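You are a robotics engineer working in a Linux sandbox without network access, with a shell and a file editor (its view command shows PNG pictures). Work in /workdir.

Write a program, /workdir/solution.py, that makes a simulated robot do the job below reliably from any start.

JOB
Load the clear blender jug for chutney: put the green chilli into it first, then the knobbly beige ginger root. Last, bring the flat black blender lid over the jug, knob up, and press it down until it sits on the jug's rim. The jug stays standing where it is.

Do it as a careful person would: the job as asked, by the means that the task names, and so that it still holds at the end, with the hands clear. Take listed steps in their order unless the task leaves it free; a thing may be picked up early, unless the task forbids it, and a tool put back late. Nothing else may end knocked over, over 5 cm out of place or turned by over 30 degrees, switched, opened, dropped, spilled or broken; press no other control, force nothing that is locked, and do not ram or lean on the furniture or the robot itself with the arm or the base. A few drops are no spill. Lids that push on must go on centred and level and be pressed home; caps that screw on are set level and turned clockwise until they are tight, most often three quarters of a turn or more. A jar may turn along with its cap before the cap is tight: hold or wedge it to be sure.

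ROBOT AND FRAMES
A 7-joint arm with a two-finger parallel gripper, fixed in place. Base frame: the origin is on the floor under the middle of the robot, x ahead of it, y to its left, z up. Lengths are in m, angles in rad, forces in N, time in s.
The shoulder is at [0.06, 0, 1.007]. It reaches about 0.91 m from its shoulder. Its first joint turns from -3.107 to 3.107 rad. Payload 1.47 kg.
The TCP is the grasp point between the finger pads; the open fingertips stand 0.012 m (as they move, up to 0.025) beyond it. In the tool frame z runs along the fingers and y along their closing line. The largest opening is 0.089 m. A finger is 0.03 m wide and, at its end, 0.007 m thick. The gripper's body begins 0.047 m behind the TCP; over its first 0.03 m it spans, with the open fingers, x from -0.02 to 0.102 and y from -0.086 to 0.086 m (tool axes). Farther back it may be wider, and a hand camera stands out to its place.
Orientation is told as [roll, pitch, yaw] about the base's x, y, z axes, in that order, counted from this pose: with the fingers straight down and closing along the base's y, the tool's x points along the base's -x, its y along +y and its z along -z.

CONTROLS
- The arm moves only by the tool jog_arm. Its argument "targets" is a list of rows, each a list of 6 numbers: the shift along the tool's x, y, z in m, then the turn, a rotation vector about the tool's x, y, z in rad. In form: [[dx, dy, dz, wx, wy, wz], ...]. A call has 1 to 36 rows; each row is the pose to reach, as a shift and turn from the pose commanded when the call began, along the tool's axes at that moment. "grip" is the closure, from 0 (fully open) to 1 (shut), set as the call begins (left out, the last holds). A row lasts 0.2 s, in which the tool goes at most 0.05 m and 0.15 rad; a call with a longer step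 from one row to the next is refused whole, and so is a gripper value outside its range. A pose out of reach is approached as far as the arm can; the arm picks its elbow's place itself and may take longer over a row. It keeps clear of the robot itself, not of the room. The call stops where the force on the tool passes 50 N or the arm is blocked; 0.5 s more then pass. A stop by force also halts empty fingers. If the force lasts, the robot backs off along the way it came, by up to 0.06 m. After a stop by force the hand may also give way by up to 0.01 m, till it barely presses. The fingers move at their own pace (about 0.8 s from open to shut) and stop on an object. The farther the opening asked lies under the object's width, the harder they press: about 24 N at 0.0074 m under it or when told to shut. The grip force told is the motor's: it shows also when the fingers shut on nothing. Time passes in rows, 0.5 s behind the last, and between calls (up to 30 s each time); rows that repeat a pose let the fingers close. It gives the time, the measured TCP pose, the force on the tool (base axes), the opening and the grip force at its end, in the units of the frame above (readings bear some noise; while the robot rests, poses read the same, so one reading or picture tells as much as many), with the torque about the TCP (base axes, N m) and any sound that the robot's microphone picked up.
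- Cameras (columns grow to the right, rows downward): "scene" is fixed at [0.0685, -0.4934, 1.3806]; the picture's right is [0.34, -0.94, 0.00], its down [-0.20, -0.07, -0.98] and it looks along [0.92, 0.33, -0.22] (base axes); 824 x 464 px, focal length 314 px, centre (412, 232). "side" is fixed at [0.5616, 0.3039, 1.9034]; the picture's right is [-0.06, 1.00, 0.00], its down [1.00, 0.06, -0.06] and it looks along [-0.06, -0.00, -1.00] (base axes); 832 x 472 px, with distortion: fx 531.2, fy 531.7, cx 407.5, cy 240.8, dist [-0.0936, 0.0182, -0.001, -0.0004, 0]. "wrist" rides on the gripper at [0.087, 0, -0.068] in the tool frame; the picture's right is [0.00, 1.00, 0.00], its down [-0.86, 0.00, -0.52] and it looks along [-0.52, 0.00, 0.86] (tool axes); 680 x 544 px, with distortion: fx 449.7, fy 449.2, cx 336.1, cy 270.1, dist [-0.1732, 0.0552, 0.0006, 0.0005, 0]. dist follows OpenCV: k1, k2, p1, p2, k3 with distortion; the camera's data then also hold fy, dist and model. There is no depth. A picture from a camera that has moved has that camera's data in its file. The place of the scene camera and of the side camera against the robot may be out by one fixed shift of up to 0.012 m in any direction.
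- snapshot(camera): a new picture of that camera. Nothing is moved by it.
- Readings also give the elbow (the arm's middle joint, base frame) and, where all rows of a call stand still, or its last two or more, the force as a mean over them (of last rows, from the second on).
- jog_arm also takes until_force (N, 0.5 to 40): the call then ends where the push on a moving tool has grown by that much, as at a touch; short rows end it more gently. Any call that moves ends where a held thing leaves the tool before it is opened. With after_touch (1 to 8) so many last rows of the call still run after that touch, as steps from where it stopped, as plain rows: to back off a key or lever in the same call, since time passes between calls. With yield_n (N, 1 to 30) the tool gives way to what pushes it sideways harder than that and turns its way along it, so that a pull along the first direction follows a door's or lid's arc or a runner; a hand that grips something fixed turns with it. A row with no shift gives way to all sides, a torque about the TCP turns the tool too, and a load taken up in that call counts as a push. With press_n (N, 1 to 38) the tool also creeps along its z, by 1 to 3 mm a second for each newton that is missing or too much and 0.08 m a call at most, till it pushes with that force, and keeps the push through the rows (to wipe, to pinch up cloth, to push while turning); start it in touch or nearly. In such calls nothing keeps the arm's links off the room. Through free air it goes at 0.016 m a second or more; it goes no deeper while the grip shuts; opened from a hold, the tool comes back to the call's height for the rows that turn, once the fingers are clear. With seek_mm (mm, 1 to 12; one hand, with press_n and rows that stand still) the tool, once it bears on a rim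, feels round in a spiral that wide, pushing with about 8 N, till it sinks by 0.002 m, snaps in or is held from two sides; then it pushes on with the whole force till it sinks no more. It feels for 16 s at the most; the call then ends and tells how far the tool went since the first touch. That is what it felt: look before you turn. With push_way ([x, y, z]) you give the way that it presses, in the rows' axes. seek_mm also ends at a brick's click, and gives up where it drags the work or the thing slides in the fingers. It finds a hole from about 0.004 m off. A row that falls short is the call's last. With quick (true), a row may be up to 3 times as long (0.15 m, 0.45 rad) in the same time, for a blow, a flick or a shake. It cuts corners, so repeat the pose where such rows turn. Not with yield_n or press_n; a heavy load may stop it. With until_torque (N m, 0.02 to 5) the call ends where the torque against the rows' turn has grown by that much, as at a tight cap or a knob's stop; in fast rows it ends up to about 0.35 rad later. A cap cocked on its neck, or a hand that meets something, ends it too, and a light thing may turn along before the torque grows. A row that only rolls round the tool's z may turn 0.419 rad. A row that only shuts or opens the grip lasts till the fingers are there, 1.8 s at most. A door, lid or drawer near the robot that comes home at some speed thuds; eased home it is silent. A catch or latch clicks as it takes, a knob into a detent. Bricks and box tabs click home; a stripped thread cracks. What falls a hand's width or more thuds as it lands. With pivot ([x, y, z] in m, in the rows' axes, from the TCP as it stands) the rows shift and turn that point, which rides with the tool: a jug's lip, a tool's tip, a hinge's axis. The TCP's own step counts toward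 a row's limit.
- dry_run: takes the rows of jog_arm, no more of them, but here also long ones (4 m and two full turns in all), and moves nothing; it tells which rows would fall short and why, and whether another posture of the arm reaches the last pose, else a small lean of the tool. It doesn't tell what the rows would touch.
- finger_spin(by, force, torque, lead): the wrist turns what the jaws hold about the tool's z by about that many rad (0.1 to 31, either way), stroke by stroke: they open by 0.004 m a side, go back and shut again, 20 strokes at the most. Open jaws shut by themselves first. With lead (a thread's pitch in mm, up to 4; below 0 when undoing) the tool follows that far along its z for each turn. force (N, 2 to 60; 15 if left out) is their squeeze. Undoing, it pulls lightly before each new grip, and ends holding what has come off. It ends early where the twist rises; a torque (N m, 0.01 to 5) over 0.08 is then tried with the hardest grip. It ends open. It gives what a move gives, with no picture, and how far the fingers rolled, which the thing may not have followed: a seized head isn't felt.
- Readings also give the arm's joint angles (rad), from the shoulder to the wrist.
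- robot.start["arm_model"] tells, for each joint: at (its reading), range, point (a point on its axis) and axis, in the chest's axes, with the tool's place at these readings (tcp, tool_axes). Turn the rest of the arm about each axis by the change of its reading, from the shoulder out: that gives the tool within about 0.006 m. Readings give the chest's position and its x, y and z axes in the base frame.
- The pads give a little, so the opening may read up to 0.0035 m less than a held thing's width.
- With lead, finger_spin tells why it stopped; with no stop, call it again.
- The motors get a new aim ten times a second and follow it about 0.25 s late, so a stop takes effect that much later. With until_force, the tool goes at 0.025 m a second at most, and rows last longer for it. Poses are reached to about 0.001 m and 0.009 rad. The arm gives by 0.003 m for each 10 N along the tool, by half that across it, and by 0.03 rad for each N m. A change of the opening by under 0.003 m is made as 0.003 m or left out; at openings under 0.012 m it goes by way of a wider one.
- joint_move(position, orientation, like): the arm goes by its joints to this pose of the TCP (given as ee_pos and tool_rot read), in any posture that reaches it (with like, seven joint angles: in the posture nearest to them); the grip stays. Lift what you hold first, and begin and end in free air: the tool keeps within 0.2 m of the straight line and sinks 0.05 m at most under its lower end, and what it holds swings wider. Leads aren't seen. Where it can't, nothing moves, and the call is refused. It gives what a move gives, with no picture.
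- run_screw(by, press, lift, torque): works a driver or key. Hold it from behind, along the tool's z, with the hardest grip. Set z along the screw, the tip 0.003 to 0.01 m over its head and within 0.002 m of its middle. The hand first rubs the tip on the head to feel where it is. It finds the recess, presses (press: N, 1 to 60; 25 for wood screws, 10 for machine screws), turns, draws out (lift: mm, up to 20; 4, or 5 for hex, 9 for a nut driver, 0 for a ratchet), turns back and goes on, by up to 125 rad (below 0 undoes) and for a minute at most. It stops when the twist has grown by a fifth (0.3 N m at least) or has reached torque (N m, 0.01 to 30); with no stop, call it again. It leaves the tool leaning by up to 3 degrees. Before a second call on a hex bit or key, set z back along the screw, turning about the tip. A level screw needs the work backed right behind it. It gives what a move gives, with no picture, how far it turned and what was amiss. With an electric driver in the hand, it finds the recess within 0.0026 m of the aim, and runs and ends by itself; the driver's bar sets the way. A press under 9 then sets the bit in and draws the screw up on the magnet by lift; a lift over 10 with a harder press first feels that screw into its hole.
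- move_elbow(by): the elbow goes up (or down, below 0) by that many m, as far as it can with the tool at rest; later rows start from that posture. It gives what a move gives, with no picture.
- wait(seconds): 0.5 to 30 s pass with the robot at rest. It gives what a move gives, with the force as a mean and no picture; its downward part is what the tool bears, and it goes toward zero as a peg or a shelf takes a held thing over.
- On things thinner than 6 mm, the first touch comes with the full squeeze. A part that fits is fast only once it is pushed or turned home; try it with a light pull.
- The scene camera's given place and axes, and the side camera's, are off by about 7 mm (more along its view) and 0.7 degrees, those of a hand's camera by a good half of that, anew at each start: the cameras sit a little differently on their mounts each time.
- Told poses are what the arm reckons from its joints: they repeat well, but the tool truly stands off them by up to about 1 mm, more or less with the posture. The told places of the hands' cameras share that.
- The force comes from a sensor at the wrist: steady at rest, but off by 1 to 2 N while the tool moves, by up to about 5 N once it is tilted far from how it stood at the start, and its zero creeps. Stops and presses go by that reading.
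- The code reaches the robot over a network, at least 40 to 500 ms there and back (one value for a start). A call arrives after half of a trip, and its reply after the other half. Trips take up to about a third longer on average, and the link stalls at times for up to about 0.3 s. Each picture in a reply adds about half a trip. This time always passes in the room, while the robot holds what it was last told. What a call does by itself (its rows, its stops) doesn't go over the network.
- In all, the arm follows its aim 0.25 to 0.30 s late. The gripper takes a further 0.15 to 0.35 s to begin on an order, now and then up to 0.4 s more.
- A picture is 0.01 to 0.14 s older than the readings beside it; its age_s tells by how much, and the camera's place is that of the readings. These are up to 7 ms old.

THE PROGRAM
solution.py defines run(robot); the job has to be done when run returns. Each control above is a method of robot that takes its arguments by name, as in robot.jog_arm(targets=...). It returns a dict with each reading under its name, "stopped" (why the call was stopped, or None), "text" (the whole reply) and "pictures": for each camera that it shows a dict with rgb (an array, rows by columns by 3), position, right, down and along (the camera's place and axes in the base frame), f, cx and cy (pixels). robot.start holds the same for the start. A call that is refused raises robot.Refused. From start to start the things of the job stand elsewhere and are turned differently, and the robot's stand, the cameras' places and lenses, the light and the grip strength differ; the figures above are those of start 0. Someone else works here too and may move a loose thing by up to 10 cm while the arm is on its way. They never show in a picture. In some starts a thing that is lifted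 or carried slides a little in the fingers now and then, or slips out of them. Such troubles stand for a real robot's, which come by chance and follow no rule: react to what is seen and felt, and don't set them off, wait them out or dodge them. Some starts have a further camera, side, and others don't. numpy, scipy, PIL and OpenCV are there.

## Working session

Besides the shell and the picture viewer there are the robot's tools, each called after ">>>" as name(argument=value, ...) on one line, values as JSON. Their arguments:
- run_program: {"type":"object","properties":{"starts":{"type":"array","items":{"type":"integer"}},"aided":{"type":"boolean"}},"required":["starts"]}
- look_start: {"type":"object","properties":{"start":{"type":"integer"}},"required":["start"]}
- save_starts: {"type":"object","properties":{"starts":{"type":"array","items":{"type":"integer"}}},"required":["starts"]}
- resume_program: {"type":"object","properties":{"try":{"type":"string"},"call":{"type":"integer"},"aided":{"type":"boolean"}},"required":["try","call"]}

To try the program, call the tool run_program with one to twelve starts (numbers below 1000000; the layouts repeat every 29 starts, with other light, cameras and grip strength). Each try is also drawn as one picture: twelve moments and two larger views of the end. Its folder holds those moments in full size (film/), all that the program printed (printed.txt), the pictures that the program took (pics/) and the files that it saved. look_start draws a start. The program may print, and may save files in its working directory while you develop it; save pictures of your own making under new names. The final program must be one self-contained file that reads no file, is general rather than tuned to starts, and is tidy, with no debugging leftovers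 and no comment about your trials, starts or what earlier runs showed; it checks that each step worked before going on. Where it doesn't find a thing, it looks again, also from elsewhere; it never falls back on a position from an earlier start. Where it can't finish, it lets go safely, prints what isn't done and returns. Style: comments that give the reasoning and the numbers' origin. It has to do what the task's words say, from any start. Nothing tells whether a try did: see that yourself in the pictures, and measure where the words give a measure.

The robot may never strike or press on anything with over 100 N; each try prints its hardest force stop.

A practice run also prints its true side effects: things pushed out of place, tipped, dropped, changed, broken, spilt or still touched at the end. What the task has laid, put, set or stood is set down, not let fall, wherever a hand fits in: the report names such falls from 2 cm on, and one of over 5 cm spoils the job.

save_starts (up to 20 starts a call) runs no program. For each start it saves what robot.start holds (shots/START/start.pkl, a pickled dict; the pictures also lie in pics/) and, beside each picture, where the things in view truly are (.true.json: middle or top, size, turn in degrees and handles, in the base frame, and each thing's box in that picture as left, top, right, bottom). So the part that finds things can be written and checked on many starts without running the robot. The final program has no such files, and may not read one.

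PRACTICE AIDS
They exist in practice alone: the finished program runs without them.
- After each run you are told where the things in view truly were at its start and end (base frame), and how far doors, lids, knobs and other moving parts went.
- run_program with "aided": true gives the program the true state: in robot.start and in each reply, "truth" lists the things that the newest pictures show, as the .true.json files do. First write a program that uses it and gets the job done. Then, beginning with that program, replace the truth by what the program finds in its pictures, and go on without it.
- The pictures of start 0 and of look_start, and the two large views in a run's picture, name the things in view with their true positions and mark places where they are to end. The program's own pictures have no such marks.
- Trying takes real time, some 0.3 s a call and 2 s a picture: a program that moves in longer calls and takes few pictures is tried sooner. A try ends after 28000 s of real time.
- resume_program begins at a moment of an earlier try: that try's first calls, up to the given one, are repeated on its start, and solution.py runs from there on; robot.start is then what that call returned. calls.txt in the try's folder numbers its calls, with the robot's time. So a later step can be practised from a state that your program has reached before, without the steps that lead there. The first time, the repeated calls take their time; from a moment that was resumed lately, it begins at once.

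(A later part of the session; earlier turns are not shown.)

```bash
cd /workdir && sed -n 760,1150p dev/core.py
```

```text
    def __init__(self, robot):
        self.robot, self.arm = robot, Arm(robot)
        self.mount = np.zeros(6)
        self.top = self.grey = None     # the worktop's height and colour
        self.views = []                 # the survey's pictures
        self.jug = self.handle = None   # the jug's foot, and the direction of its handle
        self.jug_match = JUG_MATCH      # the match that bears out the jug's place in the next view
        self.edge = None                # the worktop's front edge
        self.tall = cKDTree(np.zeros((0, 3)))   # points of the tall things on the worktop
        self.places = {}                # where the loose things were last seen
        self.low_places = []            # all places where they lay, and hid the worktop in a picture
        self.load = None                # spheres of the held thing, in the tool frame
        self.load_name = None
        self.lid_in_hand = None         # the held lid's foot and normal, in the tool frame
        self.taken_at = None            # the pose and the opening with which it was taken

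    # ---- Moving clear of things -----------------------------------------------------------------

    def spheres(self, poses, gap):
        """The hand, its load and the wrist joint at these poses: middles and radii."""
        poses = np.atleast_2d(poses)
        body = hand_spheres(gap) if self.load is None else np.vstack([hand_spheres(gap), self.load])
        middles = poses[:, None, :3] + body[:, :3] @ axes_of(poses).transpose(0, 2, 1)
        return np.concatenate([middles, self.arm.wrists(poses)[:, None]], 1), np.r_[body[:, 3], 0.07]

    def from_jug(self, points, hollow=False):
        """How far points are from the jug and its handle.  A hollow jug may be reached into."""
        local = points - self.jug
        out = np.hypot(local[..., 0], local[..., 1]) - np.interp(local[..., 2], *JUG_WALL)
        out = abs(out + 0.002) - 0.002 if hollow else out
        clear = beside_and_over(out, local[..., 2] - JUG_HEIGHT)
        for point in handle_line(self.jug, self.handle, 14):
            clear = np.minimum(clear, np.linalg.norm(points - point, axis=-1) - HANDLE_TUBE - 0.002)
        return clear

    def room(self, poses, gap, hollow=False, lid=True):
        """Per pose, the clearance from the jug and the lid."""
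        points, radii = self.spheres(poses, gap)
        if self.jug is None:
            return points[..., 2].min(1) - (self.top + JUG_HEIGHT)
        clear = self.from_jug(points, hollow)
        if lid and "lid" in self.places:
            local = points - self.places["lid"]
            out = np.hypot(local[..., 0], local[..., 1]) - LID_RADIUS
            clear = np.minimum(clear, beside_and_over(out, local[..., 2] - LID_HEIGHT))
        return (clear - radii).min(1)

    def intrusion(self, poses, gap, obstacles, margin):
        """Per pose, how far the hand comes within the margin of a tree of obstacle points."""
        points, radii = self.spheres(poses, gap)
        distances, _ = obstacles.query(points, distance_upper_bound=radii.max() + margin)
        return np.maximum(margin + radii - distances, 0).max(1)

    def map_round(self, place, view):
        """Map the worktop between a place and the jug, from the survey and a view from above it."""
        self.low_places += self.places.values()
        self.edge, tall = map_worktop([*self.views, view], self.top, (place + self.jug) / 2, self.arm.shoulder,
                                      self.low_places)
        self.tall = cKDTree(tall[self.from_jug(tall) > 0.03])     # the jug is known better

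    def raised(self, pose, height):
        """The pose raised until all of the hand and its load is so high over the worktop."""
        points, radii = self.spheres(pose, self.arm.gap)
        return moved(pose, UP * max(self.top + height - (points[0, :, 2] - radii).min(), 0))

    def lifted(self, pose):
        """The pose raised to pass over the jug, and drawn in as far as the arm's reach asks."""
        pose = self.raised(pose, JUG_HEIGHT + 0.04)
        while self.arm.spare_reach(pose) < 0.006 and self.arm.distance(pose) > 0.55:
            pose = moved(pose, -0.005 * compass(self.arm.bearing(pose)))
        return pose

    def clearances(self, way):
        """The least clearance along a way from the jug and the lid, and from other tall things; zero
        if it leaves the arm's reach.  Its ends may lie close to something: what counts there is only
        that it gets clear as it goes, by 1 mm in 10."""
        poses = np.vstack([way[0], steps(way, 0.012, 0.06)])
        if self.arm.spare_reach(poses[1:]).min() < min(0.003, self.arm.spare_reach(way[0]) - 0.001):
            return np.zeros(2)
        clear = np.array([self.room(poses, self.arm.gap), 0.02 - self.intrusion(poses, self.arm.gap, self.tall, 0.02)])
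        gone = np.r_[0, np.linalg.norm(np.diff(poses[:, :3], axis=0), axis=1).cumsum()]
        enough = np.minimum(clear[:, :1] + 0.1 * gone, clear[:, -1:] + 0.1 * (gone[-1] - gone)) - 0.002
        return np.minimum(np.where(clear < enough, clear, np.inf).min(1), MARGINS)

    def ways(self, start, goal):
        """Ways between two poses, simple ones first, then detours at random for cramped places."""
        back, ahead = backed(start, 0.08), backed(goal, 0.08)
        yield from ([goal], [self.lifted(start), goal], [self.lifted(goal), goal],
                    [self.lifted(start), self.lifted(goal), goal],
                    [back, self.lifted(back), goal], [self.lifted(start), self.lifted(ahead), ahead, goal],
                    [back, self.lifted(back), self.lifted(ahead), ahead, goal])
        random = np.random.default_rng(0)

        def detour(pose):
            """From a low pose a little aside, then up, leaning so that the arm reaches there."""
            if pose[2] > self.top + JUG_HEIGHT:
                return []
            aside = pose + random.uniform([-0.06, -0.06, 0, 0, 0, -0.3], [0.06, 0.06, 0.1, 0, 0.3, 0.3])
            lean, heading = random.uniform([-0.2, 0], [0.9, 1])
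            return [aside, self.lifted(np.r_[aside[:3], 0, lean, start[5] + heading * (goal[5] - start[5])])]

        for _ in range(60):
            yield [*detour(start), *detour(goal)[::-1], goal]

    def route(self, start, goal):
        """The simplest way that keeps the margins; failing that the best one, or None if that comes
        within 5 mm of the jug."""
        rated = []
        for way in self.ways(start, goal):
            clear = self.clearances([start, *way])
            if (clear >= MARGINS).all():
                return way
            if clear[0] > 0.005:
                rated.append((clear.sum(), way))
        return max(rated, key=lambda option: option[0])[1] if rated else None

    def hazard(self, way):
        """A measure of the harm if the load fell on this way: over the worktop's edge, where the
        arm can't reach it, or onto the lid.  Things bounce by about a quarter of their fall."""
        poses = steps(way, *ROW)
        margin = inset(self.edge, poses)
        if "lid" in self.places:
            margin = np.minimum(margin, np.linalg.norm(poses[:, :2] - self.places["lid"][:2], axis=1) - 0.03)
        bounce = 0.01 + 0.22 * (poses[:, 2] - self.top)
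        # The first term makes every row high up count a little, wherever it is.
        return (6 * bounce ** 2 + np.exp(-0.5 * (np.maximum(margin, 0) / bounce) ** 2)).sum()

    def low_route(self, goal):
        """A way for the load that stays just over the utensils till it is beside the jug, and rises
        where a fall would do the least harm.  None if no such way beats rising on the spot."""
        arm = self.arm
        start = self.raised(arm.pose, UTENSIL + 0.022)
        rise = UP * (self.raised(start, JUG_HEIGHT + 0.04)[2] - start[2])
        x, y, _ = start[:3] - self.jug
        begin, ways = (np.hypot(x, y), np.arctan2(y, x), start[5]), []
        for out, swing, heading in itertools.product((0.13, 0.16, 0.19, 0.22), np.linspace(-1.6, 1.6, 17), (start[5], goal[5])):
            # The low part curves round the jug.
            low = [np.r_[(self.jug + r * compass(a))[:2], start[2:5], h]
                   for r, a, h in np.linspace(begin, (out, begin[1] + swing, heading), 4)]
            ways.append([arm.pose, *low, moved(low[-1], rise)])
        hazards = np.array([self.hazard([*way, goal]) for way in ways])
        for k in np.argsort(hazards)[:(hazards < self.hazard([arm.pose, moved(start, rise), goal])).sum()]:
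            rest = (self.clearances(ways[k]) >= MARGINS).all() and self.route(ways[k][-1], goal)
            if rest and arm.can_follow(ways[k][1:] + rest):
                return ways[k][1:] + rest
        return None

    def go(self, goal):
        arm = self.arm
        carrying_up = self.load is not None and arm.pose[2] < self.top + JUG_HEIGHT < goal[2]
        way = (carrying_up and self.low_route(goal)) or self.route(arm.pose, goal)
        if way is None:
            raise Setback("there is no clear way for the hand")
        arm.follow(way)
        self.check_hold()

    def check_hold(self):
        if self.load is None:
            return
        if self.arm.reply["grip_force"] < 5:        # a tapered thing has slid toward its thin end
            self.arm.pinch(self.arm.asked - 0.0031)
        if not self.arm.holds():
            raise Setback("the %s slipped out of the fingers" % self.load_name)

    # ---- Looking --------------------------------------------------------------------------------

    def snap(self, hide_load=True):
        view = View(self.robot.snapshot(camera="wrist")["pictures"]["wrist"], self.arm.pose, self.arm.gap, self.mount)
        if self.load is not None and hide_load:
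            grown = np.vstack([self.load[:, :3] + step * self.load[:, 3:] for step in np.vstack([np.eye(3), -np.eye(3)])])
            view.hide(self.arm.pose[:3] + grown @ axes_of(self.arm.pose).T)
        return view

    def look_at(self, point, back=0.0, aside=0.0, height=EYE):
        """A view of a point from so high over the worktop, and as nearly so far toward the robot
        and to the left as the arm reaches.  The point is put a little above the picture's middle,
        where the fingers don't cover it."""
        bearing = self.arm.bearing(point)
        for short in back + np.array(sorted(np.arange(-0.2, 0.4, 0.02), key=abs)):
            eye = np.r_[point[:2], self.top + height] - short * compass(bearing) + aside * compass(bearing + np.pi / 2)
            pose = np.r_[eye, 0, CAMERA_TILT + np.arctan2(short, eye[2] - point[2]) - 0.06, bearing]
            pose = moved(pose, -axes_of(pose) @ CAMERA)
            if self.arm.spare_reach(pose) > 0.015:
                break
        self.go(pose)
        # Move by move the elbow drifts sideways, till the first joint meets its limit.
        if self.load is None and abs(self.arm.reply["joint angles"][2]) > 0.4:
            self.arm.swing_to(pose)
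        return self.snap()

    def look_round(self, point):
        """Views of a point from above and from two sides, for what one view leaves open."""
        return [self.look_at(point, back, aside, 0.46) for back, aside in ((0, 0), (0.08, 0.1), (0.08, -0.1))]

    def sweep(self, bearings, lean=0.62):
        """Pictures along an arc at the height at which the hand starts; from there each takes in
        0.8 by 0.6 m of a worktop, the outer half of the arm's reach."""
        views = []
        for bearing in bearings:
            self.arm.swing_to(self.arm.around(bearing, 0.48, self.arm.shoulder[2] + 0.22, lean))
            views.append(self.snap())
        return views

    def survey(self, shift):
        """Calibrate the camera and find the jug, the lid and the foods; shift turns all bearings."""
        arm, low = self.arm, self.arm.shoulder[2] + 0.135
        arm.set_gap(FULL_GAP)
        views = self.sweep(np.array([1.65, 1.25, 0.8, 0.35, -0.1]) + shift)
        # Views from three other sides tell a turn of the camera's mount from a shift.
        for pose in (arm.around(0.3 + shift, 0.52, low, 0.1, -1.5), arm.around(0.6 + shift, 0.38, low, 0.9),
                     arm.around(0.95 + shift, 0.5, low, 0.1, 1.5)):
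            arm.follow([pose])
            views.append(self.snap())
        self.mount, self.top = calibrate(views)
        for view in views:
            view.remount(self.mount)
        self.views, self.grey = views, worktop_colour(views)
        for name in ("jug", "lid", *FOODS):
            place = self.spot(name, views)
            if place is not None:
                self.places[name] = place
        if "jug" in self.places:
            self.jug = self.places.pop("jug")
            self.handle = handle_direction(views, self.jug)
        else:
            self.find_jug()
        self.low_places = list(self.places.values())

    def get_ready(self):
        """Survey, and do it over if that fails."""
        for shift in (0, 0.2, -0.2):
            try:
                return self.survey(shift)
            except Setback as setback:
                print(setback)
        raise GiveUp("the worktop couldn't be surveyed")

    def spot(self, name, views):
        """Where these views show the thing on the worktop, or None."""
        if name in FOODS:
            food = find_food(views, name, self.grey, self.top)
            return food and food.middle
        eyes = np.array([view.at[:2] for view in views])
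        middle, half = np.r_[(eyes.min(0) + eyes.max(0)) / 2, self.top], np.ptp(eyes, axis=0).max() / 2 + 0.3
        return ring_search(views, JUG_RINGS, middle, half) if name == "jug" else find_lid(views, middle, half)

    def search(self, name):
        """Look for a lost thing, first where the job's things lie, then all round and farther out."""
        print("looking for the", name)
        self.arm.follow([self.lifted(self.arm.pose)])
        for bearings, lean in (((-0.2, 0.2, 0.6, 1.0, 1.4, 1.8), 0.62), (np.linspace(2.0, -1.2, 9), 0.8)):
            place = self.spot(name, self.sweep(bearings, lean))
            if place is not None:
                return place
        raise GiveUp("the %s is nowhere to be seen" % name)

    def find_jug(self):
        """Find the jug and its handle anew, from three sides."""
        near, self.jug = self.jug, None
        for _ in range(2):
            near = self.search("jug") if near is None else near
            views = self.look_round(near)
            near = ring_search(views, JUG_RINGS, near, 0.2)
            if near is not None:
                self.jug, self.handle = near, handle_direction(views, near)
                return
        raise Setback("the jug doesn't show from close by")

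    def check_jug(self, view):
        """Whether the view bears out the jug's place.  If not, the hand goes to look at the jug."""
        view = view.without(np.any([food_mask(view, name, self.grey) for name in FOODS], axis=0))
        foot, match, share = ring_refine([view], JUG_RINGS, self.jug)
        enough, self.jug_match = self.jug_match, JUG_MATCH
        if share >= 0.25 and match > enough:
            return True
        foot = ring_search([view], JUG_RINGS, self.jug, 0.15)
        if share < 0.25 if foot is None else np.linalg.norm(foot - self.jug) < 0.004:
            return True
        print("the jug may have been moved")
        before, self.jug = self.jug, self.jug if foot is None else foot
        self.arm.follow([self.lifted(self.arm.pose)])
        self.find_jug()
        if np.linalg.norm(self.jug - before) < 0.003:
            self.jug_match = 0.6 * match    # it hasn't, so that view just shows it poorly
        return False

    # ---- The foods ------------------------------------------------------------------------------

    def vantage(self, place, used):
        """A new place for the camera over a food: right above it, or as far off as it takes to see
        past the jug's wall and handle, which lean over a food at its foot."""
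        spots, eyes = (plan_grid(place, half, cell).reshape(-1, 2) for half, cell in ((0.05, 0.0125), (0.2, 0.025)))
        spots, eyes = (np.c_[p, np.full(len(p), self.top + z)] for p, z in ((spots, 0.015), (eyes, EYE)))
        sights = np.linspace(spots[:, None], eyes, 40)[:22]             # as high as the jug is
        hidden = (self.from_jug(sights) < 0).any(0).mean(0)
        too_far = np.maximum(self.arm.distance(eyes) - max(self.arm.distance(place), 0.7), 0)
        costs = hidden + 0.7 * np.linalg.norm((eyes - place)[:, :2], axis=1) + 5 * too_far
        for eye in used:
            costs += np.linalg.norm(eyes - eye, axis=1) < 0.06
        return eyes[costs.argmin()]

    def locate_food(self, name):
        """The food as a view from above shows it."""
        place = self.places.pop(name, None)
        for _ in range(3):
            place, used = self.search(name) if place is None else place, []
            for _ in range(4):
                eye, bearing = self.vantage(place, used), self.arm.bearing(place)
                view = self.look_at(place, (place - eye) @ compass(bearing), (eye - place) @ compass(bearing + np.pi / 2))
                if not self.check_jug(view):
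                    continue
                # Here a part of it will do, as a hint where to look next.
                food = find_food([view], name, self.grey, self.top, place, least=0.003)
                if food is None:
                    break
                aimed_at, place = np.linalg.norm((food.middle - place)[:2]) < 0.03, food.middle
                if aimed_at and food.whole and food.likeness() > 0.1:
                    self.places[name] = place
                    self.map_round(place, view)
                    return food
                used += [eye] * int(aimed_at)
            place = None
        raise GiveUp("the %s doesn't show whole from above" % name)

    def plan_grasps(self, food, tried, widely):
        """Grasps, best first: (pose, opening, width, distance from the food's middle, how far a
        utensil is in the fingers' way).

        Upright ones hold best; the hand leans only to reach far out or to keep clear of things.
        """
        arm, thick = self.arm, FOODS[food.name]["thick"]
        ground = food.middle[2] - thick / 2
        low = cKDTree(low_clutter(food, self.grey, ground))
        # Beyond the wider range of leans, the camera or the wrist would meet the worktop.
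        leans = np.linspace(-0.6, 1.05, 12) if widely else np.linspace(-0.45, 0.9, 10)
        options = []
        for (cost, middle, angle, width), slack in itertools.product(grips_on(food, widely), (0.02, 0.008)):
            gap = min(width + slack, FULL_GAP)
            poses = np.array([np.r_[middle, roll, lean, arm.heading_at(middle, angle + flip)] for roll, lean, flip in
                              itertools.product(np.linspace(-0.2, 0.2, 5), leans, (0, np.pi))])
            poses, bite = lowered(poses, gap, width, ground)
            above = np.c_[poses[:, :3] - 0.05 * axes_of(poses)[:, :, 2], poses[:, 3:]]
            reach = np.minimum(arm.spare_reach(poses), arm.spare_reach(above))
            turn = abs(poses[:, 5] - arm.bearing(middle))
            room = np.minimum(self.room(poses, gap), self.room(above, gap))
            # The costs are weighed so that 1 is as bad as a grip 0.02 m off the food's middle.
            costs = (cost + 0.7 * (slack < 0.01) + 4 * poses[:, 4] ** 2 + 10 * abs(poses[:, 3])
                     + 0.2 * turn + 3 * np.maximum(turn - 2.3, 0)
                     + np.maximum(0.02 - reach, 0) / 0.01 + np.maximum(0.02 - room, 0) / 0.005)
            for pose, blame in tried:
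                costs += blame * (abs(poses[:, 4:] - pose[4:]) < [0.2, 0.6]).all(1)
            usable = (bite > 0.002) & (reach > 0.004) & (turn < 2.9) & (room > 0.004)
            if not usable.any():
                continue
            poses, above, costs = poses[usable], above[usable], costs[usable]
            crowded = np.maximum(*(self.intrusion(p, gap, self.tall, 0.01) for p in (poses, above)))
            in_way = self.intrusion(poses, gap, low, 0.001)
            costs += crowded / 0.005 + np.minimum(in_way / 0.001, 3)
            usable = (in_way < 0.001) | (slack < 0.01)
            off_middle = np.linalg.norm(middle - food.middle)
            options += [(costs[k], poses[k], gap, width, off_middle, in_way[k]) for k in np.flatnonzero(usable)]
        return [option[1:] for option in sorted(options, key=lambda option: option[0])]

    def choose(self, options, above):
        """The first option whose pose, and the pose above it, the arm finds it can follow to."""
        for option in options[:25]:
            way = self.route(self.arm.pose, above(option[0]))
            if way is not None and self.arm.can_follow([*way, option[0]]):
                return option
        raise Setback("no pose for the hand is both clear and within reach")

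    def take_food(self, name, tried):
        """Pick the food up, rather in another way than those tried in vain: (pose, its blame)."""
        arm = self.arm
        arm.set_gap(FULL_GAP)
        food = self.locate_food(name)
        core = food.core()
        # Within 0.15 m of the jug's or the lid's middle, an upright hand may not fit beside them.
        away = min(((food.middle - p) * [1, 1, 0] for p in (self.jug, self.places.get("lid", self.jug))), key=np.linalg.norm)
        cramped = np.linalg.norm(away) < 0.15
        grasps = self.plan_grasps(food, tried, cramped or bool(tried))
        pose, gap, width, off_middle, in_way = self.choose(grasps, backed)
        print("grasp", np.round(pose, 3), round(gap, 4), round(width, 4), round(off_middle, 3), round(in_way, 4))
        arm.set_gap(gap)
        self.go(backed(pose))
        arm.settle(backed(pose))
        if coverage(self.snap(), name, self.grey, core) < 0.75:
            raise Setback("the %s isn't where it was" % name)
        tried.append((pose, 2.0))
        if in_way > 0.001:
            # Narrow fingers go down to just over the food and spread, which nudges the utensil aside.
```

```bash
cd /workdir && sed -n 1150,1526p dev/core.py
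```

```text
            # Narrow fingers go down to just over the food and spread, which nudges the utensil aside.
            arm.set_gap(width - 0.006)
            arm.feel(moved(pose, UP * (FOODS[name]["thick"] + 0.003)))
            arm.set_gap(gap + 2 * (in_way + 0.012))
            arm.set_gap(gap)
        arm.feel(pose)
        if arm.pose[2] > pose[2] + 0.0025 or coverage(self.snap(), name, self.grey, core) < 0.6:
            arm.follow([backed(pose)])
            raise Setback("the fingers didn't come down on both sides of the " + name)
        if FOODS[name]["tender"]:
            arm.pinch(width - 0.003)
        else:
            arm.set_gap(0)
        # The pads give by up to 3.5 mm; a much narrower gap means that the food has swung round.
        firm = arm.holds() and -0.012 < arm.gap - width < 0.008
        if not firm or (cramped and off_middle > 0.025):
            if cramped:
                self.draw_clear(away / np.linalg.norm(away))
            arm.set_gap(gap)
            arm.follow([backed(arm.pose)])
            raise Setback("the fingers had no good hold on the " + name)
        self.taken_at = arm.pose, gap
        tried[-1] = (pose, 0.5)                 # a slip from here on says little against the pose
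        tool, rim = axes_of(arm.pose), food.outline[::max(len(food.outline) // 40, 1)]
        rim = rim + (food.middle - rim) * (0.006 / np.linalg.norm(food.middle - rim, axis=1, keepdims=True))
        self.load, self.load_name = np.c_[(rim - arm.pose[:3]) @ tool, np.full(len(rim), 0.009)], name
        del self.places[name]
        arm.follow([backed(pose)])
        self.check_hold()

    def draw_clear(self, away):
        """Draw what lies between the fingers 0.05 m into the open, where it can be taken by its
        middle.  The way leans toward the closing line, along which even a loose food is pushed."""
        arm = self.arm
        across = compass(arm.pose[5] + np.pi / 2)
        way = away + across * (across @ away)
        for turn in (0, 0.5, -0.5, 1, -1):
            goal = moved(arm.pose, 0.05 * compass(np.arctan2(way[1], way[0]) + turn) + 0.001 * UP)
            if inset(self.edge, goal) > 0.05 and self.clearances([arm.pose, goal, backed(goal)])[0] > 0.004:
                arm.feel(goal, step=0.005)
                return

    def plan_drops(self, name, gap):
        """Poses for letting the food go, lowest first.  The knuckles are wider than the jug, so
        only the fingertips go in: as deep as leaves 7 mm of room when they are open."""
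        bearing, options = self.arm.bearing(self.jug), []
        taken_lean, slope = self.taken_at[0][4], FOODS[name]["slope"]
        for turn, more, sign in itertools.product((0, -0.7, 0.7, -1.4, 1.4), (0, 0.15, 0.3, 0.6, 0.9), (1, -1)):
            # Beyond these leans the camera or the wrist would be lowest.
            lean = np.clip(taken_lean + sign * (slope + more), -0.35, 1.2)
            if abs(lean - taken_lean) < 0.9 * slope:
                continue
            pose = np.r_[0, 0, 0, 0, lean, bearing + turn]
            load = self.load[:, :3] @ axes_of(pose).T
            middle, _ = cv2.minEnclosingCircle((load[:, :2] * 1000).astype(np.float32))
            pose[:3] = self.jug + [-middle[0] / 1000, -middle[1] / 1000, JUG_HEIGHT + 0.015 - (load[:, 2] - 0.009).min()]
            hover = self.lifted(pose)[2] - 0.02
            poses = np.array([moved(pose, UP * (z - pose[2])) for z in np.arange(hover, pose[2] - 0.12, -0.003)])
            fits = (self.room(poses, gap, hollow=True) > 0.007) & (self.arm.spare_reach(poses) > 0.006)
            depth = np.argmin(np.r_[fits, False])
            if depth:
                height = poses[depth - 1, 2] + load[:, 2].mean()
                cost = height + 0.008 * abs(turn) + 0.03 * max(lean - 0.9, 0) + 0.03 * max(more - 0.3, 0)
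                options.append((cost, poses[depth - 1], hover))
        return [option[1:] for option in sorted(options, key=lambda option: option[0])]

    def drop_food(self, name):
        """Carry the held food to the jug, lower it in and let it go."""
        arm = self.arm
        for _ in range(3):
            gap = min(arm.gap + 0.016, FULL_GAP)
            options = self.plan_drops(name, gap)
            hovers = {id(pose): hover for pose, hover in options}

            def above(pose):
                return moved(pose, UP * (hovers[id(pose)] - pose[2]))

            pose, _ = self.choose(options, above)
            self.go(above(pose))
            arm.settle(above(pose))
            if self.check_jug(self.snap()):
                break
        else:
            raise Setback("the jug doesn't stay in one place")
        blocked = arm.feel(pose, step=0.004)
        self.check_hold()
        if blocked and (self.spheres(arm.pose, arm.gap)[0][0, -len(self.load) - 1:-1, 2].mean() > self.top + JUG_HEIGHT):
            arm.follow([above(pose)])
            raise Setback("the %s caught on the jug's rim" % name)
        arm.set_gap(gap)
        self.load = None
        arm.follow([above(pose)])

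    def in_jug(self, name):
        """Whether the food lies in the jug."""
        self.arm.set_gap(FULL_GAP)
        views = [self.look_at(self.jug, height=0.44)]
        if not self.check_jug(views[0]):
            views = [self.look_at(self.jug, height=0.44)]
        foot, match, _ = ring_refine(views, JUG_RINGS, self.jug)
        self.jug = foot if match > 0.4 else self.jug
        grid = plan_grid(self.jug, 0.15, 0.002)
        out = np.linalg.norm(grid - self.jug[:2], axis=-1)

        def share(height, where):
            """How much of the food's area all views show on this level."""
            points = np.dstack([grid, np.full(out.shape, self.top + height)])
            shown = [view.read(food_mask(view, name, self.grey), view.project(points)) for view in views]
            return (np.all(shown, axis=0) & where).sum() * 0.002 ** 2 / FOODS[name]["area"]

        # Down the axis, on the level of the jug's floor, neither reflections in the wall nor food
        # lying outside against the foot show within 0.04 m of the middle.
        if share(0.055, out < 0.04) > 0.15:
            return True
        # It may stand against the wall: then three views meet on it inside, and not on the worktop.
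        views = self.look_round(self.jug)
        inside = max(share(height, out < np.interp(height, *JUG_WALL)) for height in np.arange(0.04, 0.18, 0.01))
        return inside > max(share(FOODS[name]["thick"] / 2, out > JUG_WALL[1][0]), 0.08)

    def put_in(self, name):
        tried, carried = [], False
        for _ in range(ATTEMPTS):
            try:
                if carried and self.near_jug(name) and self.in_jug(name):
                    self.places.pop(name, None)
                    print("the %s is in the jug" % name)
                    return
                carried = False
                self.take_food(name, tried)
                carried = True
                self.drop_food(name)
            except Setback as setback:
                print(setback)
                self.let_go()
        raise GiveUp("the %s couldn't be put into the jug" % name)

    # ---- The lid --------------------------------------------------------------------------------

    def locate_lid(self):
        """The foot and the normal of the lid on the worktop."""
        self.arm.set_gap(FULL_GAP)
        place = self.places.pop("lid", None)
        for _ in range(5):
            place = self.search("lid") if place is None else place
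            view = self.look_at(place)
            if not self.check_jug(view):
                continue
            near, place = place, find_lid([view], np.r_[place[:2], self.top], 0.2)
            if place is None or np.linalg.norm((place - near)[:2]) > 0.05:
                continue
            # The plug's ring matches by about 0.6 where it shows, and by less than 0 where not.
            if ring_match([view], LID_PLUG_RING, place)[0][0] > 0.3:
                raise GiveUp("the lid lies upside down")
            normal = UP
            print("lid match", place - self.top * UP, ring_refine([view], LID_RINGS, place)[1])
            if place[2] > self.top + 0.001 or ring_refine([view], LID_RINGS, place)[1] < 0.6:
                foot, tilted, match = fit_lid([view, *self.look_round(place)], place, UP, 0.015, 0.2)
                print("lid fit", foot - self.top * UP, tilted, match)
                if foot[2] > self.top + 0.002:
                    place, normal = foot, tilted
            self.places["lid"] = place
            self.map_round(place, view)
            return place, normal
        raise GiveUp("the lid doesn't show from above")

    def knob_pose(self, foot, normal, lean, heading):
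        """The pose whose pads pinch the knob's middle, their lower corners skimming the lid."""
        pose = np.r_[foot, 0, lean, heading]
        pad = np.array([-min(0.025 * lean, 0.007), 0, tip_reach(KNOB)])
        rise = LID_SHOULDER + SKIM + (0.015 + pad[0]) * np.sin(lean)
        return tipped(moved(pose, UP * rise - axes_of(pose) @ pad), foot, normal)

    def take_lid(self, foot, normal):
        """Pick the lid up by its knob."""
        arm, gap, options = self.arm, KNOB + 0.018, []
        over_jug = self.jug + UP * (JUG_HEIGHT + 0.04)

        def above(pose):
            return moved(pose, 0.05 * normal)

        # The lid is carried level, so the lean it is taken with has to reach over the jug as well.
        for lean, turn in itertools.product((0.1, 0.2, 0.3, 0.4, 0.5), np.linspace(-1.2, 1.2, 7)):
            pose = self.knob_pose(foot, normal, lean, arm.bearing(foot) + turn)
            poses = np.array([pose, above(pose), self.knob_pose(over_jug, UP, lean, arm.bearing(self.jug))])
            room, reach = self.room(poses[:2], gap, lid=False).min(), arm.spare_reach(poses).min()
            if room > 0.004 and reach > 0.006:
                cost = 3 * lean + 0.3 * abs(turn) + max(0.025 - room, 0) / 0.006 + max(0.03 - reach, 0) / 0.02
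                options.append((cost + self.intrusion(pose, gap, self.tall, 0.01)[0] / 0.005, pose))
        pose, = self.choose([option[1:] for option in sorted(options, key=lambda option: option[0])], above)
        arm.set_gap(gap)
        self.go(above(pose))
        seen, match, _ = ring_refine([self.snap()], LID_RINGS, foot, normal)
        if match < 0.35:
            raise Setback("the lid isn't where it was")
        pose = moved(pose, seen - foot)
        arm.follow([moved(pose, 0.018 * normal)])
        arm.settle(moved(pose, 0.018 * normal))
        arm.feel(pose, step=0.002)
        print("lid touch", arm.reply["stopped"], np.round(arm.pose - pose, 4))
        if arm.misses(pose, 0.003):
            arm.follow([above(pose)])
            raise Setback("the fingers didn't come down beside the lid's knob")
        arm.set_gap(0)
        self.taken_at = arm.pose, gap
        # The pads give by up to 3.5 mm.
        if abs(arm.gap - KNOB) > 0.007:
            arm.set_gap(gap)
            arm.follow([above(pose)])
            raise Setback("the fingers didn't close on the lid's knob")
        del self.places["lid"]
        self.hold_lid((seen - arm.pose[:3]) @ axes_of(arm.pose), normal @ axes_of(arm.pose))
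        self.see_held_lid()
        arm.follow([moved(arm.pose, 0.05 * UP)])
        self.check_hold()

    def hold_lid(self, foot, normal):
        self.lid_in_hand, self.load_name = (foot, normal), "lid"
        edge = circles(foot[None], normal[None], LID_RADIUS - 0.011, 0.011, 36)[0]
        self.load = np.c_[np.vstack([edge, (edge + foot + 0.011 * normal) / 2]), np.full(72, 0.012)]

    def see_held_lid(self):
        """Measure how the lid sits in the fingers now."""
        view, tool, (foot, normal) = self.snap(hide_load=False), axes_of(self.arm.pose), self.lid_in_hand
        foot, normal, match = fit_lid([view], self.arm.pose[:3] + tool @ foot, tool @ normal, 0.008, 0.12)
        print("held lid", np.round(foot, 4), np.round(normal, 3), round(match, 2), np.round((foot - self.arm.pose[:3]) @ tool, 4))
        if match < 0.35:
            raise Setback("the lid doesn't show in the fingers as it should")
        # The tilt is only seen to 0.03 rad; a smaller change is none.
        tilted = np.linalg.norm(normal @ tool - self.lid_in_hand[1]) > 0.045
        self.hold_lid((foot - self.arm.pose[:3]) @ tool, normal @ tool if tilted else self.lid_in_hand[1])

    def lid_pose(self, foot):
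        """The pose that holds the lid level with its foot at this place."""
        held, normal = self.lid_in_hand
        # The worktop's normal in the tool frame is (sin lean, sin roll cos lean, -cos roll cos lean).
        pose = np.r_[foot, np.arctan2(normal[1], -normal[2]), np.arcsin(normal[0]), self.arm.bearing(self.jug)]
        return moved(pose, -axes_of(pose) @ held)

    def seat_lid(self):
        """Lower the held lid onto the jug, press it home and let it go."""
        arm = self.arm
        for _ in range(4):
            rim = self.jug + UP * JUG_HEIGHT
            # No halt on the way: a lid that falls when it is half over the rim turns over.
            self.go(self.lid_pose(rim + 0.006 * UP))
            self.see_held_lid()
            over, home = self.lid_pose(rim + 0.006 * UP), self.lid_pose(rim - LID_PLUG * UP)
            arm.settle(over)
            touched = arm.feel(moved(home, -0.008 * UP), step=0.002)
            self.check_hold()
            print("lid stop", touched, arm.pose[:3] - home[:3])
            # A plug that lands on the rim stops 12 mm high; half of that tells the two apart.
            if touched and arm.pose[2] < home[2] + LID_PLUG / 2:
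                arm.press_down(PRESS)
                print("pressed", arm.pose[:3] - home[:3], arm.reply["force"])
                arm.set_gap(KNOB + 0.018)
                self.load, self.places["lid"] = None, rim - LID_PLUG * UP
                arm.follow([self.lifted(moved(arm.pose, 0.04 * UP))])
                return
            print("the lid's plug didn't go in")
            arm.follow([self.lid_pose(rim + 0.02 * UP)])
            # The lid hides what is right under it, so the jug is looked at from 0.11 m short of it.
            self.go(self.lid_pose(rim + 0.035 * UP - 0.11 * compass(arm.bearing(rim))))
            self.check_jug(self.snap())
            self.see_held_lid()
        raise Setback("the lid doesn't go in")

    def lid_on_jug(self):
        """The lid's foot and normal if it lies on top of the jug, else None."""
        self.arm.set_gap(FULL_GAP)
        home = self.jug + UP * (JUG_HEIGHT - LID_PLUG)
        views = self.look_round(home)
        # It may be seated, lie flat on the rim, or tip toward the jug's middle with its plug half in.
        rises, tilts = np.array([(0, 0), (0.013, 0), (0.008, 0.1), (0.009, 0.2), (0.011, 0.3)]).T[..., None, None]
        shifts = np.mgrid[-16:17, -16:17, 0:1].reshape(3, -1).T * 0.004
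        inward = -shifts / (np.linalg.norm(shifts, axis=1, keepdims=True) + 1e-9)
        feet = (home + shifts + rises * UP).reshape(-1, 3)
        normals = (np.cos(tilts) * UP + np.sin(tilts) * inward).reshape(-1, 3)
        total, seen = ring_match(views, LID_RINGS, feet, normals, blur=2)
        best = np.argmax(total / (seen + 0.1))
        foot, normal, match = fit_lid(views, feet[best], normals[best], 0.012, 0.1)
        print("lid on jug", np.round(foot - home, 4), np.round(normal, 3), round(match, 2))
        # The open jug's rim passes for the lid's edge too, but 17 mm too low and without a knob.
        if match < 0.5 or foot[2] < home[2] - 0.006:
            return None
        self.places["lid"] = foot
        return foot, normal

    def is_seated(self, foot, normal):
        """With one side of its plug on the rim, the lid lies 8 mm high and 0.1 rad askew or more."""
        return foot[2] < self.top + JUG_HEIGHT - LID_PLUG + 0.004 and tilt_of(normal) < 0.065

    def press_knob(self, foot):
        """Press a lid that lies on the jug home, with shut fingertips on the middle of its knob."""
        arm = self.arm
        pose = np.r_[foot + UP * LID_HEIGHT, 0, 0.1, arm.bearing(foot)]
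        pose = moved(pose, -axes_of(pose) @ [0, 0, tip_reach(0)])
        arm.set_gap(0)
        self.go(moved(pose, 0.02 * UP))
        touched = arm.feel(moved(pose, -0.012 * UP), step=0.002)
        if touched:
            arm.press_down(PRESS)
        arm.follow([self.lifted(moved(pose, 0.04 * UP))])
        if not touched:
            raise Setback("the fingers didn't meet the lid's knob")

    def close_jug(self):
        carried = pressed = False
        for _ in range(ATTEMPTS):
            try:
                lid = self.lid_on_jug() if carried and self.near_jug("lid") else None
                seated = lid is not None and self.is_seated(*lid)
                if seated and pressed:
                    print("the lid sits on the jug's rim")
                    return
                carried, pressed = lid is not None, False
                if seated:                      # it slipped out right over the jug
                    self.press_knob(lid[0])
                else:
                    self.take_lid(*(lid or self.locate_lid()))
                    carried = True
                    self.seat_lid()
                pressed = True
            except Setback as setback:
                print(setback)
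                self.let_go()
        raise GiveUp("the lid couldn't be seated on the jug")

    # ---- Mending --------------------------------------------------------------------------------

    def let_go(self):
        """Set a load down where it was taken from, or note where it fell."""
        arm = self.arm
        arm.rest()
        if self.load is None:
            return
        try:
            if arm.holds():
                pose, gap = self.taken_at
                self.go(moved(pose, 0.06 * UP))
                arm.feel(moved(pose, -0.004 * UP))
                arm.set_gap(gap)
                arm.follow([backed(pose)])
        except Setback as setback:
            print(setback)
            arm.rest()
        if not arm.holds():
            self.load, self.places[self.load_name] = None, np.r_[arm.pose[:2], self.top]

    def withdraw(self):
        """Leave off: put a load back, open the hand and raise it over everything."""
        try:
            self.let_go()
            if self.load is None and self.top is not None:
                self.go(self.lifted(self.arm.pose))
                self.arm.set_gap(FULL_GAP)
        except (Setback, self.robot.Refused) as trouble:
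            print(trouble)

    def near_jug(self, name):
        """Whether the thing left the fingers near enough to the jug to have landed in it or on it."""
        return name not in self.places or np.linalg.norm((self.places[name] - self.jug)[:2]) < 0.15


def run(robot):
    job = Job(robot)
    todo = ["put the chilli into the jug", "put the ginger into the jug", "press the lid onto the jug"]
    try:
        job.get_ready()
        for name in FOODS:
            job.put_in(name)
            todo.pop(0)
        job.close_jug()
        print("done: the chilli and the ginger are in the jug and its lid is on")
    except (GiveUp, Setback, robot.Refused) as trouble:
        job.withdraw()
        print("stopped, because %s; not done: %s" % (trouble, ", ".join(todo)))
```

```bash
cd /workdir/dev && cat wrap.py && cat rec.py && cat hook_food.py hook_lid.py && cat lg.sh ms.sh ed.py
```

```text
# ---- development wrapper
import pickle as _pk, traceback as _tb, builtins as _bi
_run = run
class _Rec:
    def __init__(s, r):
        s.r = r; s.start = r.start; s.Refused = r.Refused; s.log = []; s.truth = {}; s.n = 0; s.t = 0
        s.see(r.start)
    def see(s, rep):
        s.t = rep.get('time', s.t)
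        for t in rep.get('truth') or []:
            if t['name'] in ('chilli', 'ginger root', 'blender lid', 'blender jug'):
                s.truth[t['name']] = t
    def __getattr__(s, name):
        def call(**kw):
            s.n += 1
            try: rep = getattr(s.r, name)(**kw)
            except s.r.Refused as e:
                s.log.append((name, kw, str(e))); s.f.write('%d %s REFUSED %s\n' % (s.n, name, e)); raise
            s.log.append((name, kw, rep)); s.see(rep)
            k = {a: (len(b) if a == 'targets' else b) for a, b in kw.items() if a not in ('like', 'push_way', 'camera', 'position', 'orientation')}
            tr = ' '.join('%s%s/%s/%s' % (t['name'].split()[-1][:3] if t['name'] != 'ginger root' else 'gin', t['centre'], t['yaw'], t['tilt']) for t in rep.get('truth') or [] if t['name'] in s.truth) if name == 'snapshot' else ''
            txt = '' if name == 'snapshot' else rep['text'][:200] if name == 'dry_run' else '%s %s %s F%s gap %s q%s %s %s' % (rep['time'], rep['ee_pos'], rep['tool_rot'], rep['force'], rep['finger_gap'], [round(x, 1) for x in rep['joint angles']], (rep['stopped'] or '')[:110], rep.get('heard', ''))
            s.f.write(('%d %s %s %s %s' % (s.n, name[:4], k or '', txt, tr)).replace(', ', ',') + '\n'); s.f.flush()
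            return rep
        return call
def run(robot):
    global print
    rec = _Rec(robot); rec.f = open('log.txt', 'w')
    def print(*a):
        rec.f.write('>>> ' + ' '.join(map(str, a)) + '\n')
        if str(a[0]).startswith(('done', 'stopped')): _bi.print(*a)
    try: _run(rec)
    except Exception:
        rec.f.write(_tb.format_exc()); raise
    finally:
        rec.f.close(); _pk.dump(dict(start=robot.start, log=rec.log), open('rec.pkl', 'wb'))
import pickle,glob,sys,numpy as np
def load(d): return pickle.load(open('/workdir/runs/%s/rec.pkl'%d,'rb'))
import cv2
sys.path.insert(0,'/workdir')
def pic(r,n): return r['log'][n-1][2]['pictures']['wrist']
def show(items,out,cols=3,scale=0.75):
    ims=[]
    for d,n in items:
        im=pic(load(d) if isinstance(d,str) else d,n)['rgb'].copy()
        im=np.ascontiguousarray((255*(im/255.)**0.7).astype(np.uint8))
        cv2.putText(im,'%s %d'%(d if isinstance(d,str) else '',n),(5,20),0,0.7,(255,255,0),2); ims.append(im)
    grid(ims,out,cols,scale)
def grid(ims,out,cols=3,scale=0.75):
    ims=[cv2.resize(i,None,fx=scale,fy=scale,interpolation=cv2.INTER_AREA) for i in ims]
    while len(ims)%cols: ims.append(np.zeros_like(ims[0]))
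    cv2.imwrite('/workdir/v/'+out,np.vstack([np.hstack(ims[i:i+cols]) for i in range(0,len(ims),cols)])[...,::-1])
import importlib.util
def core():
    sp=importlib.util.spec_from_file_location('core','/workdir/dev/core.py'); m=importlib.util.module_from_spec(sp); sp.loader.exec_module(m); return m
class Refused(Exception): pass
class Replay:
    """feeds recorded replies to the program"""
    Refused=Refused
    def __init__(s,r): s.start=r['start']; s.log=r['log']; s.n=0
    def __getattr__(s,name):
        def call(**kw):
            n,k,rep=s.log[s.n]; s.n+=1
            assert n==name,(s.n,n,name)
            if isinstance(rep,str): raise Refused(rep)
            return rep
        return call
def surveyed(d,C):
    """a Job after the survey of this run (cached)"""
    import os
    r=load(d); rb=Replay(r); job=C.Job(rb); f='/workdir/runs/%s/survey.pkl'%d
    if os.path.exists(f):
        job.__dict__.update(pickle.load(open(f,'rb'))); job.views=[view(C,r,job,i+1) for i,l in enumerate(r['log']) if l[0]=='snapshot' and i<17]
    else:
        job.survey(0); pickle.dump({k:getattr(job,k) for k in ('mount','top','grey','jug','handle','places')},open(f,'wb'))
    return r,job
def view(C,r,job,n):
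    k=n-2
    while isinstance(r['log'][k][2],str) or 'ee_pos' not in r['log'][k][2]: k-=1
    job.arm.note(r['log'][k][2])
    return C.View(pic(r,n),job.arm.pose,job.arm.gap,job.mount)
def truth(r,n,name):
    for t in r['log'][n-1][2].get('truth') or []:
        if t['name']==name: return t
class Stop(BaseException): pass
def state(d,upto,hook=None,src='/workdir/dev/core.py'):
    """the Job's fields just after call upto of that run (cached); needs the code that made the run"""
    import os,types
    f='/workdir/runs/%s/state%d.pkl'%(d,upto); r=load(d)
    if not os.path.exists(f):
        m=types.ModuleType('m'); exec(open(src).read()+(open(hook).read() if hook else ''),m.__dict__); m.print=lambda *a:None
        r2=dict(r); r2['log']=r['log'][:upto]+[('stop',0,0)]; rb=Replay(r2); rb.truth={}; job=m.Job(rb); m.Job=lambda robot:job
        try: m.run(rb)
        except (AssertionError,TypeError) as e: assert rb.n>=upto,(rb.n,e)
        pickle.dump({k:v for k,v in job.__dict__.items() if k not in('robot','arm','views')},open(f,'wb'))
    C=core(); r,job=surveyed(d,C); job.__dict__.update(pickle.load(open(f,'rb')))
    k=upto-1
    while isinstance(r['log'][k][2],str) or 'ee_pos' not in r['log'][k][2]: k-=1
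    job.arm.note(r['log'][k][2])
    class Fake:
        Refused=Refused
        def dry_run(s,**k): return {}
    job.arm.robot=Fake()
    return C,r,job

# ---- dev hook: let the foods fall at chosen places on their way
_drop = Job.drop_food
_cnt = {}
def _drop_food(self, name):
    arm = self.arm
    _cnt[name] = _cnt.get(name, 0) + 1
    rng = np.random.default_rng(int(1e6 * abs(self.top)) + _cnt[name] + 10 * len(name))
    if _cnt[name] > 4:
        return _drop(self, name)
    gap = min(arm.gap + 0.016, FULL_GAP)
    goal, = self.choose([(moved(p, UP * (h - p[2])),) for p, h in self.plan_drops(name, gap)], lambda p: p)
    way = self.low_route(goal) or self.route(arm.pose, goal)
    poses = steps([arm.pose, *way], 0.01, 0.04)
    ok = np.flatnonzero((np.linalg.norm(poses[:, :2] - self.jug[:2], axis=1) > 0.07) & (poses[:, 2] > self.top + 0.15))
    k = ok[int(rng.uniform(0.7, 1) * len(ok))]
    arm.follow([*poses[2:k:3], poses[k]])
    arm.set_gap(FULL_GAP)
    print("DROP", name, np.round(arm.pose[:3] - self.jug, 3), round(np.linalg.norm((arm.pose[:3] - self.jug)[:2]), 3), "inset", round(inset(self.edge, arm.pose), 2))
    raise Setback("test drop")
Job.drop_food = _drop_food
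_plan = Job.plan_grasps
def _plan_grasps(self, food, tried, cramped):
    t = self.robot.truth.get('chilli' if food.name == 'chilli' else 'ginger root')
    print("PLAN", np.round(food.middle, 3), t and (t['centre'], t['tilt']), round(np.linalg.norm((food.middle - self.jug)[:2]), 3))
    return _plan(self, food, tried, cramped)
Job.plan_grasps = _plan_grasps
Job.close_jug = lambda self: None

# ---- dev hook: let the lid fall at chosen places on its way
_seat = Job.seat_lid
_cnt = [0]
def _seat_lid(self):
    arm = self.arm
    rng = np.random.default_rng(int(1e4 * abs(self.robot.start["ee_pos"][0] * 7 + self.robot.start["ee_pos"][1])) + _cnt[0])
    _cnt[0] += 1
    if _cnt[0] > 5:
        return _seat(self)
    rim = self.jug + UP * JUG_HEIGHT
    d = rng.uniform(0.004, 0.055) if _cnt[0] > 1 else rng.uniform(0.004, 0.02)
    self.go(self.lid_pose(rim + rng.uniform(0.008, 0.04) * UP + d * compass(rng.uniform(0, 6.3))))
    foot = arm.pose[:3] + axes_of(arm.pose) @ self.lid_in_hand[0]
    arm.set_gap(0.07); arm.rest(); self.load = None; self.snap()
    t = self.robot.truth.get('blender lid')
    print("DROP at", np.round(foot - self.jug, 3), round(np.linalg.norm((foot - self.jug)[:2]), 3))
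    raise Setback("test drop")
Job.seat_lid = _seat_lid
_take = Job.take_lid
def _take_lid(self, foot, normal):
    t = self.robot.truth.get('blender lid'); j = self.robot.truth.get('blender jug')
    print("TAKE", np.round(foot, 3), t and (t['centre'], t['tilt']), j and j['centre'])
    return _take(self, foot, normal)
Job.take_lid = _take_lid
Job.put_in = lambda self, name: None
#!/bin/bash
# lg.sh run pattern before after [keep]
grep -m${6:-1} -B$3 -A$4 -- "$2" /workdir/runs/$1/log.txt | sed "s/jog_ {.targets.: //; s/'until_force': 3.5/uf/; s/\('grip': [0-9]\.[0-9][0-9]\)[0-9]*/\1/; s/stopped in row \([0-9]*\): the force on the tool changed.*/TOUCH r\1/" | python3 -c "
import sys,re
keep='$5' or 'chi gin lid jug'
for l in sys.stdin:
    for k in ('chi','gin','lid','jug'):
        if k not in keep: l=re.sub(k+r'\[\S* ?','',l)
    print(l.rstrip()[:200])"
#!/bin/bash
# ms.sh runprefix : unusual messages per run
for d in /workdir/runs/$1_start*; do echo "== $(basename $d)"; grep '>>>' $d/log.txt | cut -c5-${2:-100} | grep -v -E "^(grasp|lid touch|held lid|lid stop|pressed|done|the lid sits|the (chilli|ginger) is in)" | sed 's/a move was stopped: stopped in //; s/; the commanded.*//' | head -${3:-14}; done
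"""tiny edit helper: replace a def/method by name or exact text"""
import re
P='/workdir/dev/core.py'
def rd(): return open(P).read()
def sub(a,b,n=1):
    s=rd(); assert s.count(a)==n,(s.count(a),a); open(P,'w').write(s.replace(a,b))
def fn(name,new):
    s=rd(); m=list(re.finditer(r'^( *)def %s\('%name,s,re.M)); m=[x for x in m if len(x.group(1))<=4]; assert len(m)==1,(name,len(m)); m=m[0]
    ind=len(m.group(1)); lines=s[m.start():].split('\n'); k=1
    while k<len(lines) and (not lines[k].strip() or len(lines[k])-len(lines[k].lstrip())>ind): k+=1
    while not lines[k-1].strip(): k-=1
    rest=lines[k:]
    if not new.strip():
        while rest and not rest[0].strip(): rest.pop(0)
        open(P,'w').write(s[:m.start()]+'\n'.join(rest)); return
    open(P,'w').write(s[:m.start()]+new.strip('\n')+'\n'+'\n'.join(rest))
```

```bash
cd /workdir && dev/ms.sh 027 170 60
```

```text
== 027_start14
PLAN [0.544 0.246 0.808] ([0.544, 0.245, 0.81], 0) 0.225
row 3: the held thing left the tool
PLAN [0.548 0.249 0.808] ([0.545, 0.247, 0.806], 73) 0.223
DROP chilli [ 0.094 -0.065  0.291] 0.114 inset 0.25
test drop
PLAN [0.58  0.409 0.808] ([0.579, 0.405, 0.806], 83) 0.109
no pose for the hand is both clear and within reach
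PLAN [0.581 0.408 0.808] ([0.58, 0.404, 0.806], 83) 0.11
no pose for the hand is both clear and within reach
PLAN [0.582 0.408 0.808] ([0.581, 0.404, 0.806], 83) 0.11
DROP chilli [ 0.042 -0.082  0.286] 0.092 inset 0.2
test drop
PLAN [0.556 0.392 0.808] ([0.553, 0.391, 0.808], 130) 0.1
PLAN [0.169 0.518 0.813] ([0.169, 0.521, 0.814], 0) 0.321
DROP ginger [-0.096  0.035  0.259] 0.102 inset 0.19
test drop
PLAN [0.387 0.393 0.813] ([0.385, 0.39, 0.811], 171) 0.121
DROP ginger [-0.083  0.022  0.263] 0.086 inset 0.19
test drop
PLAN [0.339 0.447 0.813] ([0.338, 0.442, 0.811], 171) 0.148
DROP ginger [-0.091  0.067  0.265] 0.113 inset 0.21
test drop
PLAN [0.335 0.608 0.813] ([0.333, 0.605, 0.811], 171) 0.209
DROP ginger [-0.085  0.074  0.263] 0.113 inset 0.22
test drop
PLAN [0.333 0.635 0.813] ([0.332, 0.632, 0.811], 171) 0.23
== 027_start16
PLAN [0.426 0.215 0.808] ([0.424, 0.215, 0.81], 0) 0.156
DROP chilli [-0.004 -0.096  0.278] 0.096 inset 0.14
test drop
PLAN [0.603 0.172 0.808] ([0.603, 0.17, 0.807], 60) 0.167
DROP chilli [ 0.024 -0.079  0.28 ] 0.082 inset 0.18
test drop
PLAN [0.574 0.222 0.808] ([0.576, 0.227, 0.807], 82) 0.109
DROP chilli [ 0.049 -0.154  0.314] 0.162 inset 0.14
test drop
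PLAN [0.718 0.178 0.808] ([0.718, 0.179, 0.809], 161) 0.232
the fingers had no good hold on the chilli
PLAN [0.737 0.227 0.808] ([0.736, 0.228, 0.809], 161) 0.223
DROP chilli [ 0.128 -0.085  0.284] 0.154 inset 0.25
test drop
PLAN [0.747 0.132 0.808] ([0.745, 0.132, 0.809], 136) 0.285
the chilli isn't where it was
PLAN [0.747 0.132 0.808] ([0.745, 0.132, 0.809], 136) 0.285
the fingers didn't come down on both sides of the chilli
PLAN [0.747 0.132 0.808] ([0.745, 0.132, 0.809], 136) 0.285
the fingers had no good hold on the chilli
PLAN [0.744 0.132 0.808] ([0.743, 0.13, 0.81], 153) 0.282
the fingers had no good hold on the chilli
PLAN [0.744 0.132 0.808] ([0.743, 0.131, 0.81], 167) 0.282
the fingers had no good hold on the chilli
PLAN [0.744 0.132 0.808] ([0.743, 0.131, 0.81], 166) 0.282
the fingers didn't come down on both sides of the chilli
PLAN [0.744 0.132 0.808] ([0.743, 0.131, 0.81], 166) 0.283
the chilli isn't where it was
PLAN [0.744 0.132 0.808] ([0.743, 0.131, 0.81], 166) 0.283
the chilli isn't where it was
PLAN [0.744 0.133 0.808] ([0.743, 0.131, 0.81], 166) 0.282
the chilli isn't where it was
stopped, because the chilli couldn't be put into the jug; not done: put the chilli into the jug, put the ginger into the jug, press the lid onto the jug
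== 027_start21
PLAN [0.418 0.292 0.808] ([0.418, 0.294, 0.81], 0) 0.167
DROP chilli [ 0.043 -0.065  0.28 ] 0.078 inset 0.17
test drop
PLAN [0.606 0.379 0.808] ([0.602, 0.377, 0.807], 82) 0.182
DROP chilli [ 0.085 -0.059  0.281] 0.104 inset 0.21
test drop
PLAN [0.547 0.397 0.808] ([0.547, 0.398, 0.809], 136) 0.122
the fingers had no good hold on the chilli
PLAN [0.544 0.4   0.808] ([0.545, 0.401, 0.809], 136) 0.118
DROP chilli [ 0.049 -0.07   0.282] 0.085 inset 0.18
test drop
PLAN [0.535 0.428 0.808] ([0.534, 0.427, 0.809], 161) 0.098
row 2: the held thing left the tool
PLAN [0.531 0.421 0.808] ([0.535, 0.419, 0.807], 82) 0.097
the fingers had no good hold on the chilli
PLAN [0.531 0.417 0.808] ([0.535, 0.415, 0.807], 82) 0.099
DROP chilli [ 0.067 -0.054  0.29 ] 0.086 inset 0.2
test drop
PLAN [0.525 0.429 0.808] ([0.527, 0.431, 0.809], 136) 0.088
PLAN [0.242 0.466 0.814] ([0.238, 0.467, 0.814], 0) 0.199
row 3: the held thing left the tool
PLAN [0.239 0.454 0.814] ([0.236, 0.456, 0.814], 0) 0.202
DROP ginger [-0.063  0.037  0.258] 0.072 inset 0.17
test drop
PLAN [0.303 0.55  0.814] ([0.299, 0.551, 0.811], 171) 0.166
DROP ginger [-0.101  0.063  0.28 ] 0.119 inset 0.16
test drop
PLAN [0.349 0.54  0.814] ([0.348, 0.542, 0.814], 0) 0.123
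the fingers had no good hold on the ginger
PLAN [0.362 0.546 0.814] ([0.361, 0.545, 0.814], 0) 0.118
the fingers had no good hold on the ginger
PLAN [0.374 0.522 0.814] ([0.373, 0.525, 0.814], 0) 0.093
the fingers had no good hold on the ginger
PLAN [0.346 0.558 0.814] ([0.341, 0.562, 0.814], 0) 0.139
the fingers had no good hold on the ginger
PLAN [0.351 0.565 0.814] ([0.345, 0.568, 0.814], 0) 0.14
row 9: the held thing left the tool
PLAN [0.375 0.65  0.814] ([0.372, 0.654, 0.814], 0) 0.204
row 3: the held thing left the tool
PLAN [0.368 0.652 0.814] ([0.365, 0.655, 0.814], 0) 0.207
DROP ginger [-0.07   0.043  0.278] 0.082 inset 0.17
test drop
PLAN [0.248 0.552 0.814] ([0.244, 0.551, 0.811], 171) 0.215
row 24: the held thing left the tool
PLAN [0.334 0.544 0.814] ([0.334, 0.548, 0.814], 0) 0.137
row 3: the held thing left the tool
PLAN [0.341 0.546 0.814] ([0.34, 0.55, 0.814], 0) 0.134
the fingers had no good hold on the ginger
PLAN [0.343 0.541 0.814] ([0.34, 0.546, 0.814], 0) 0.129
the fingers had no good hold on the ginger
stopped, because the ginger couldn't be put into the jug; not done: put the ginger into the jug, press the lid onto the jug
```

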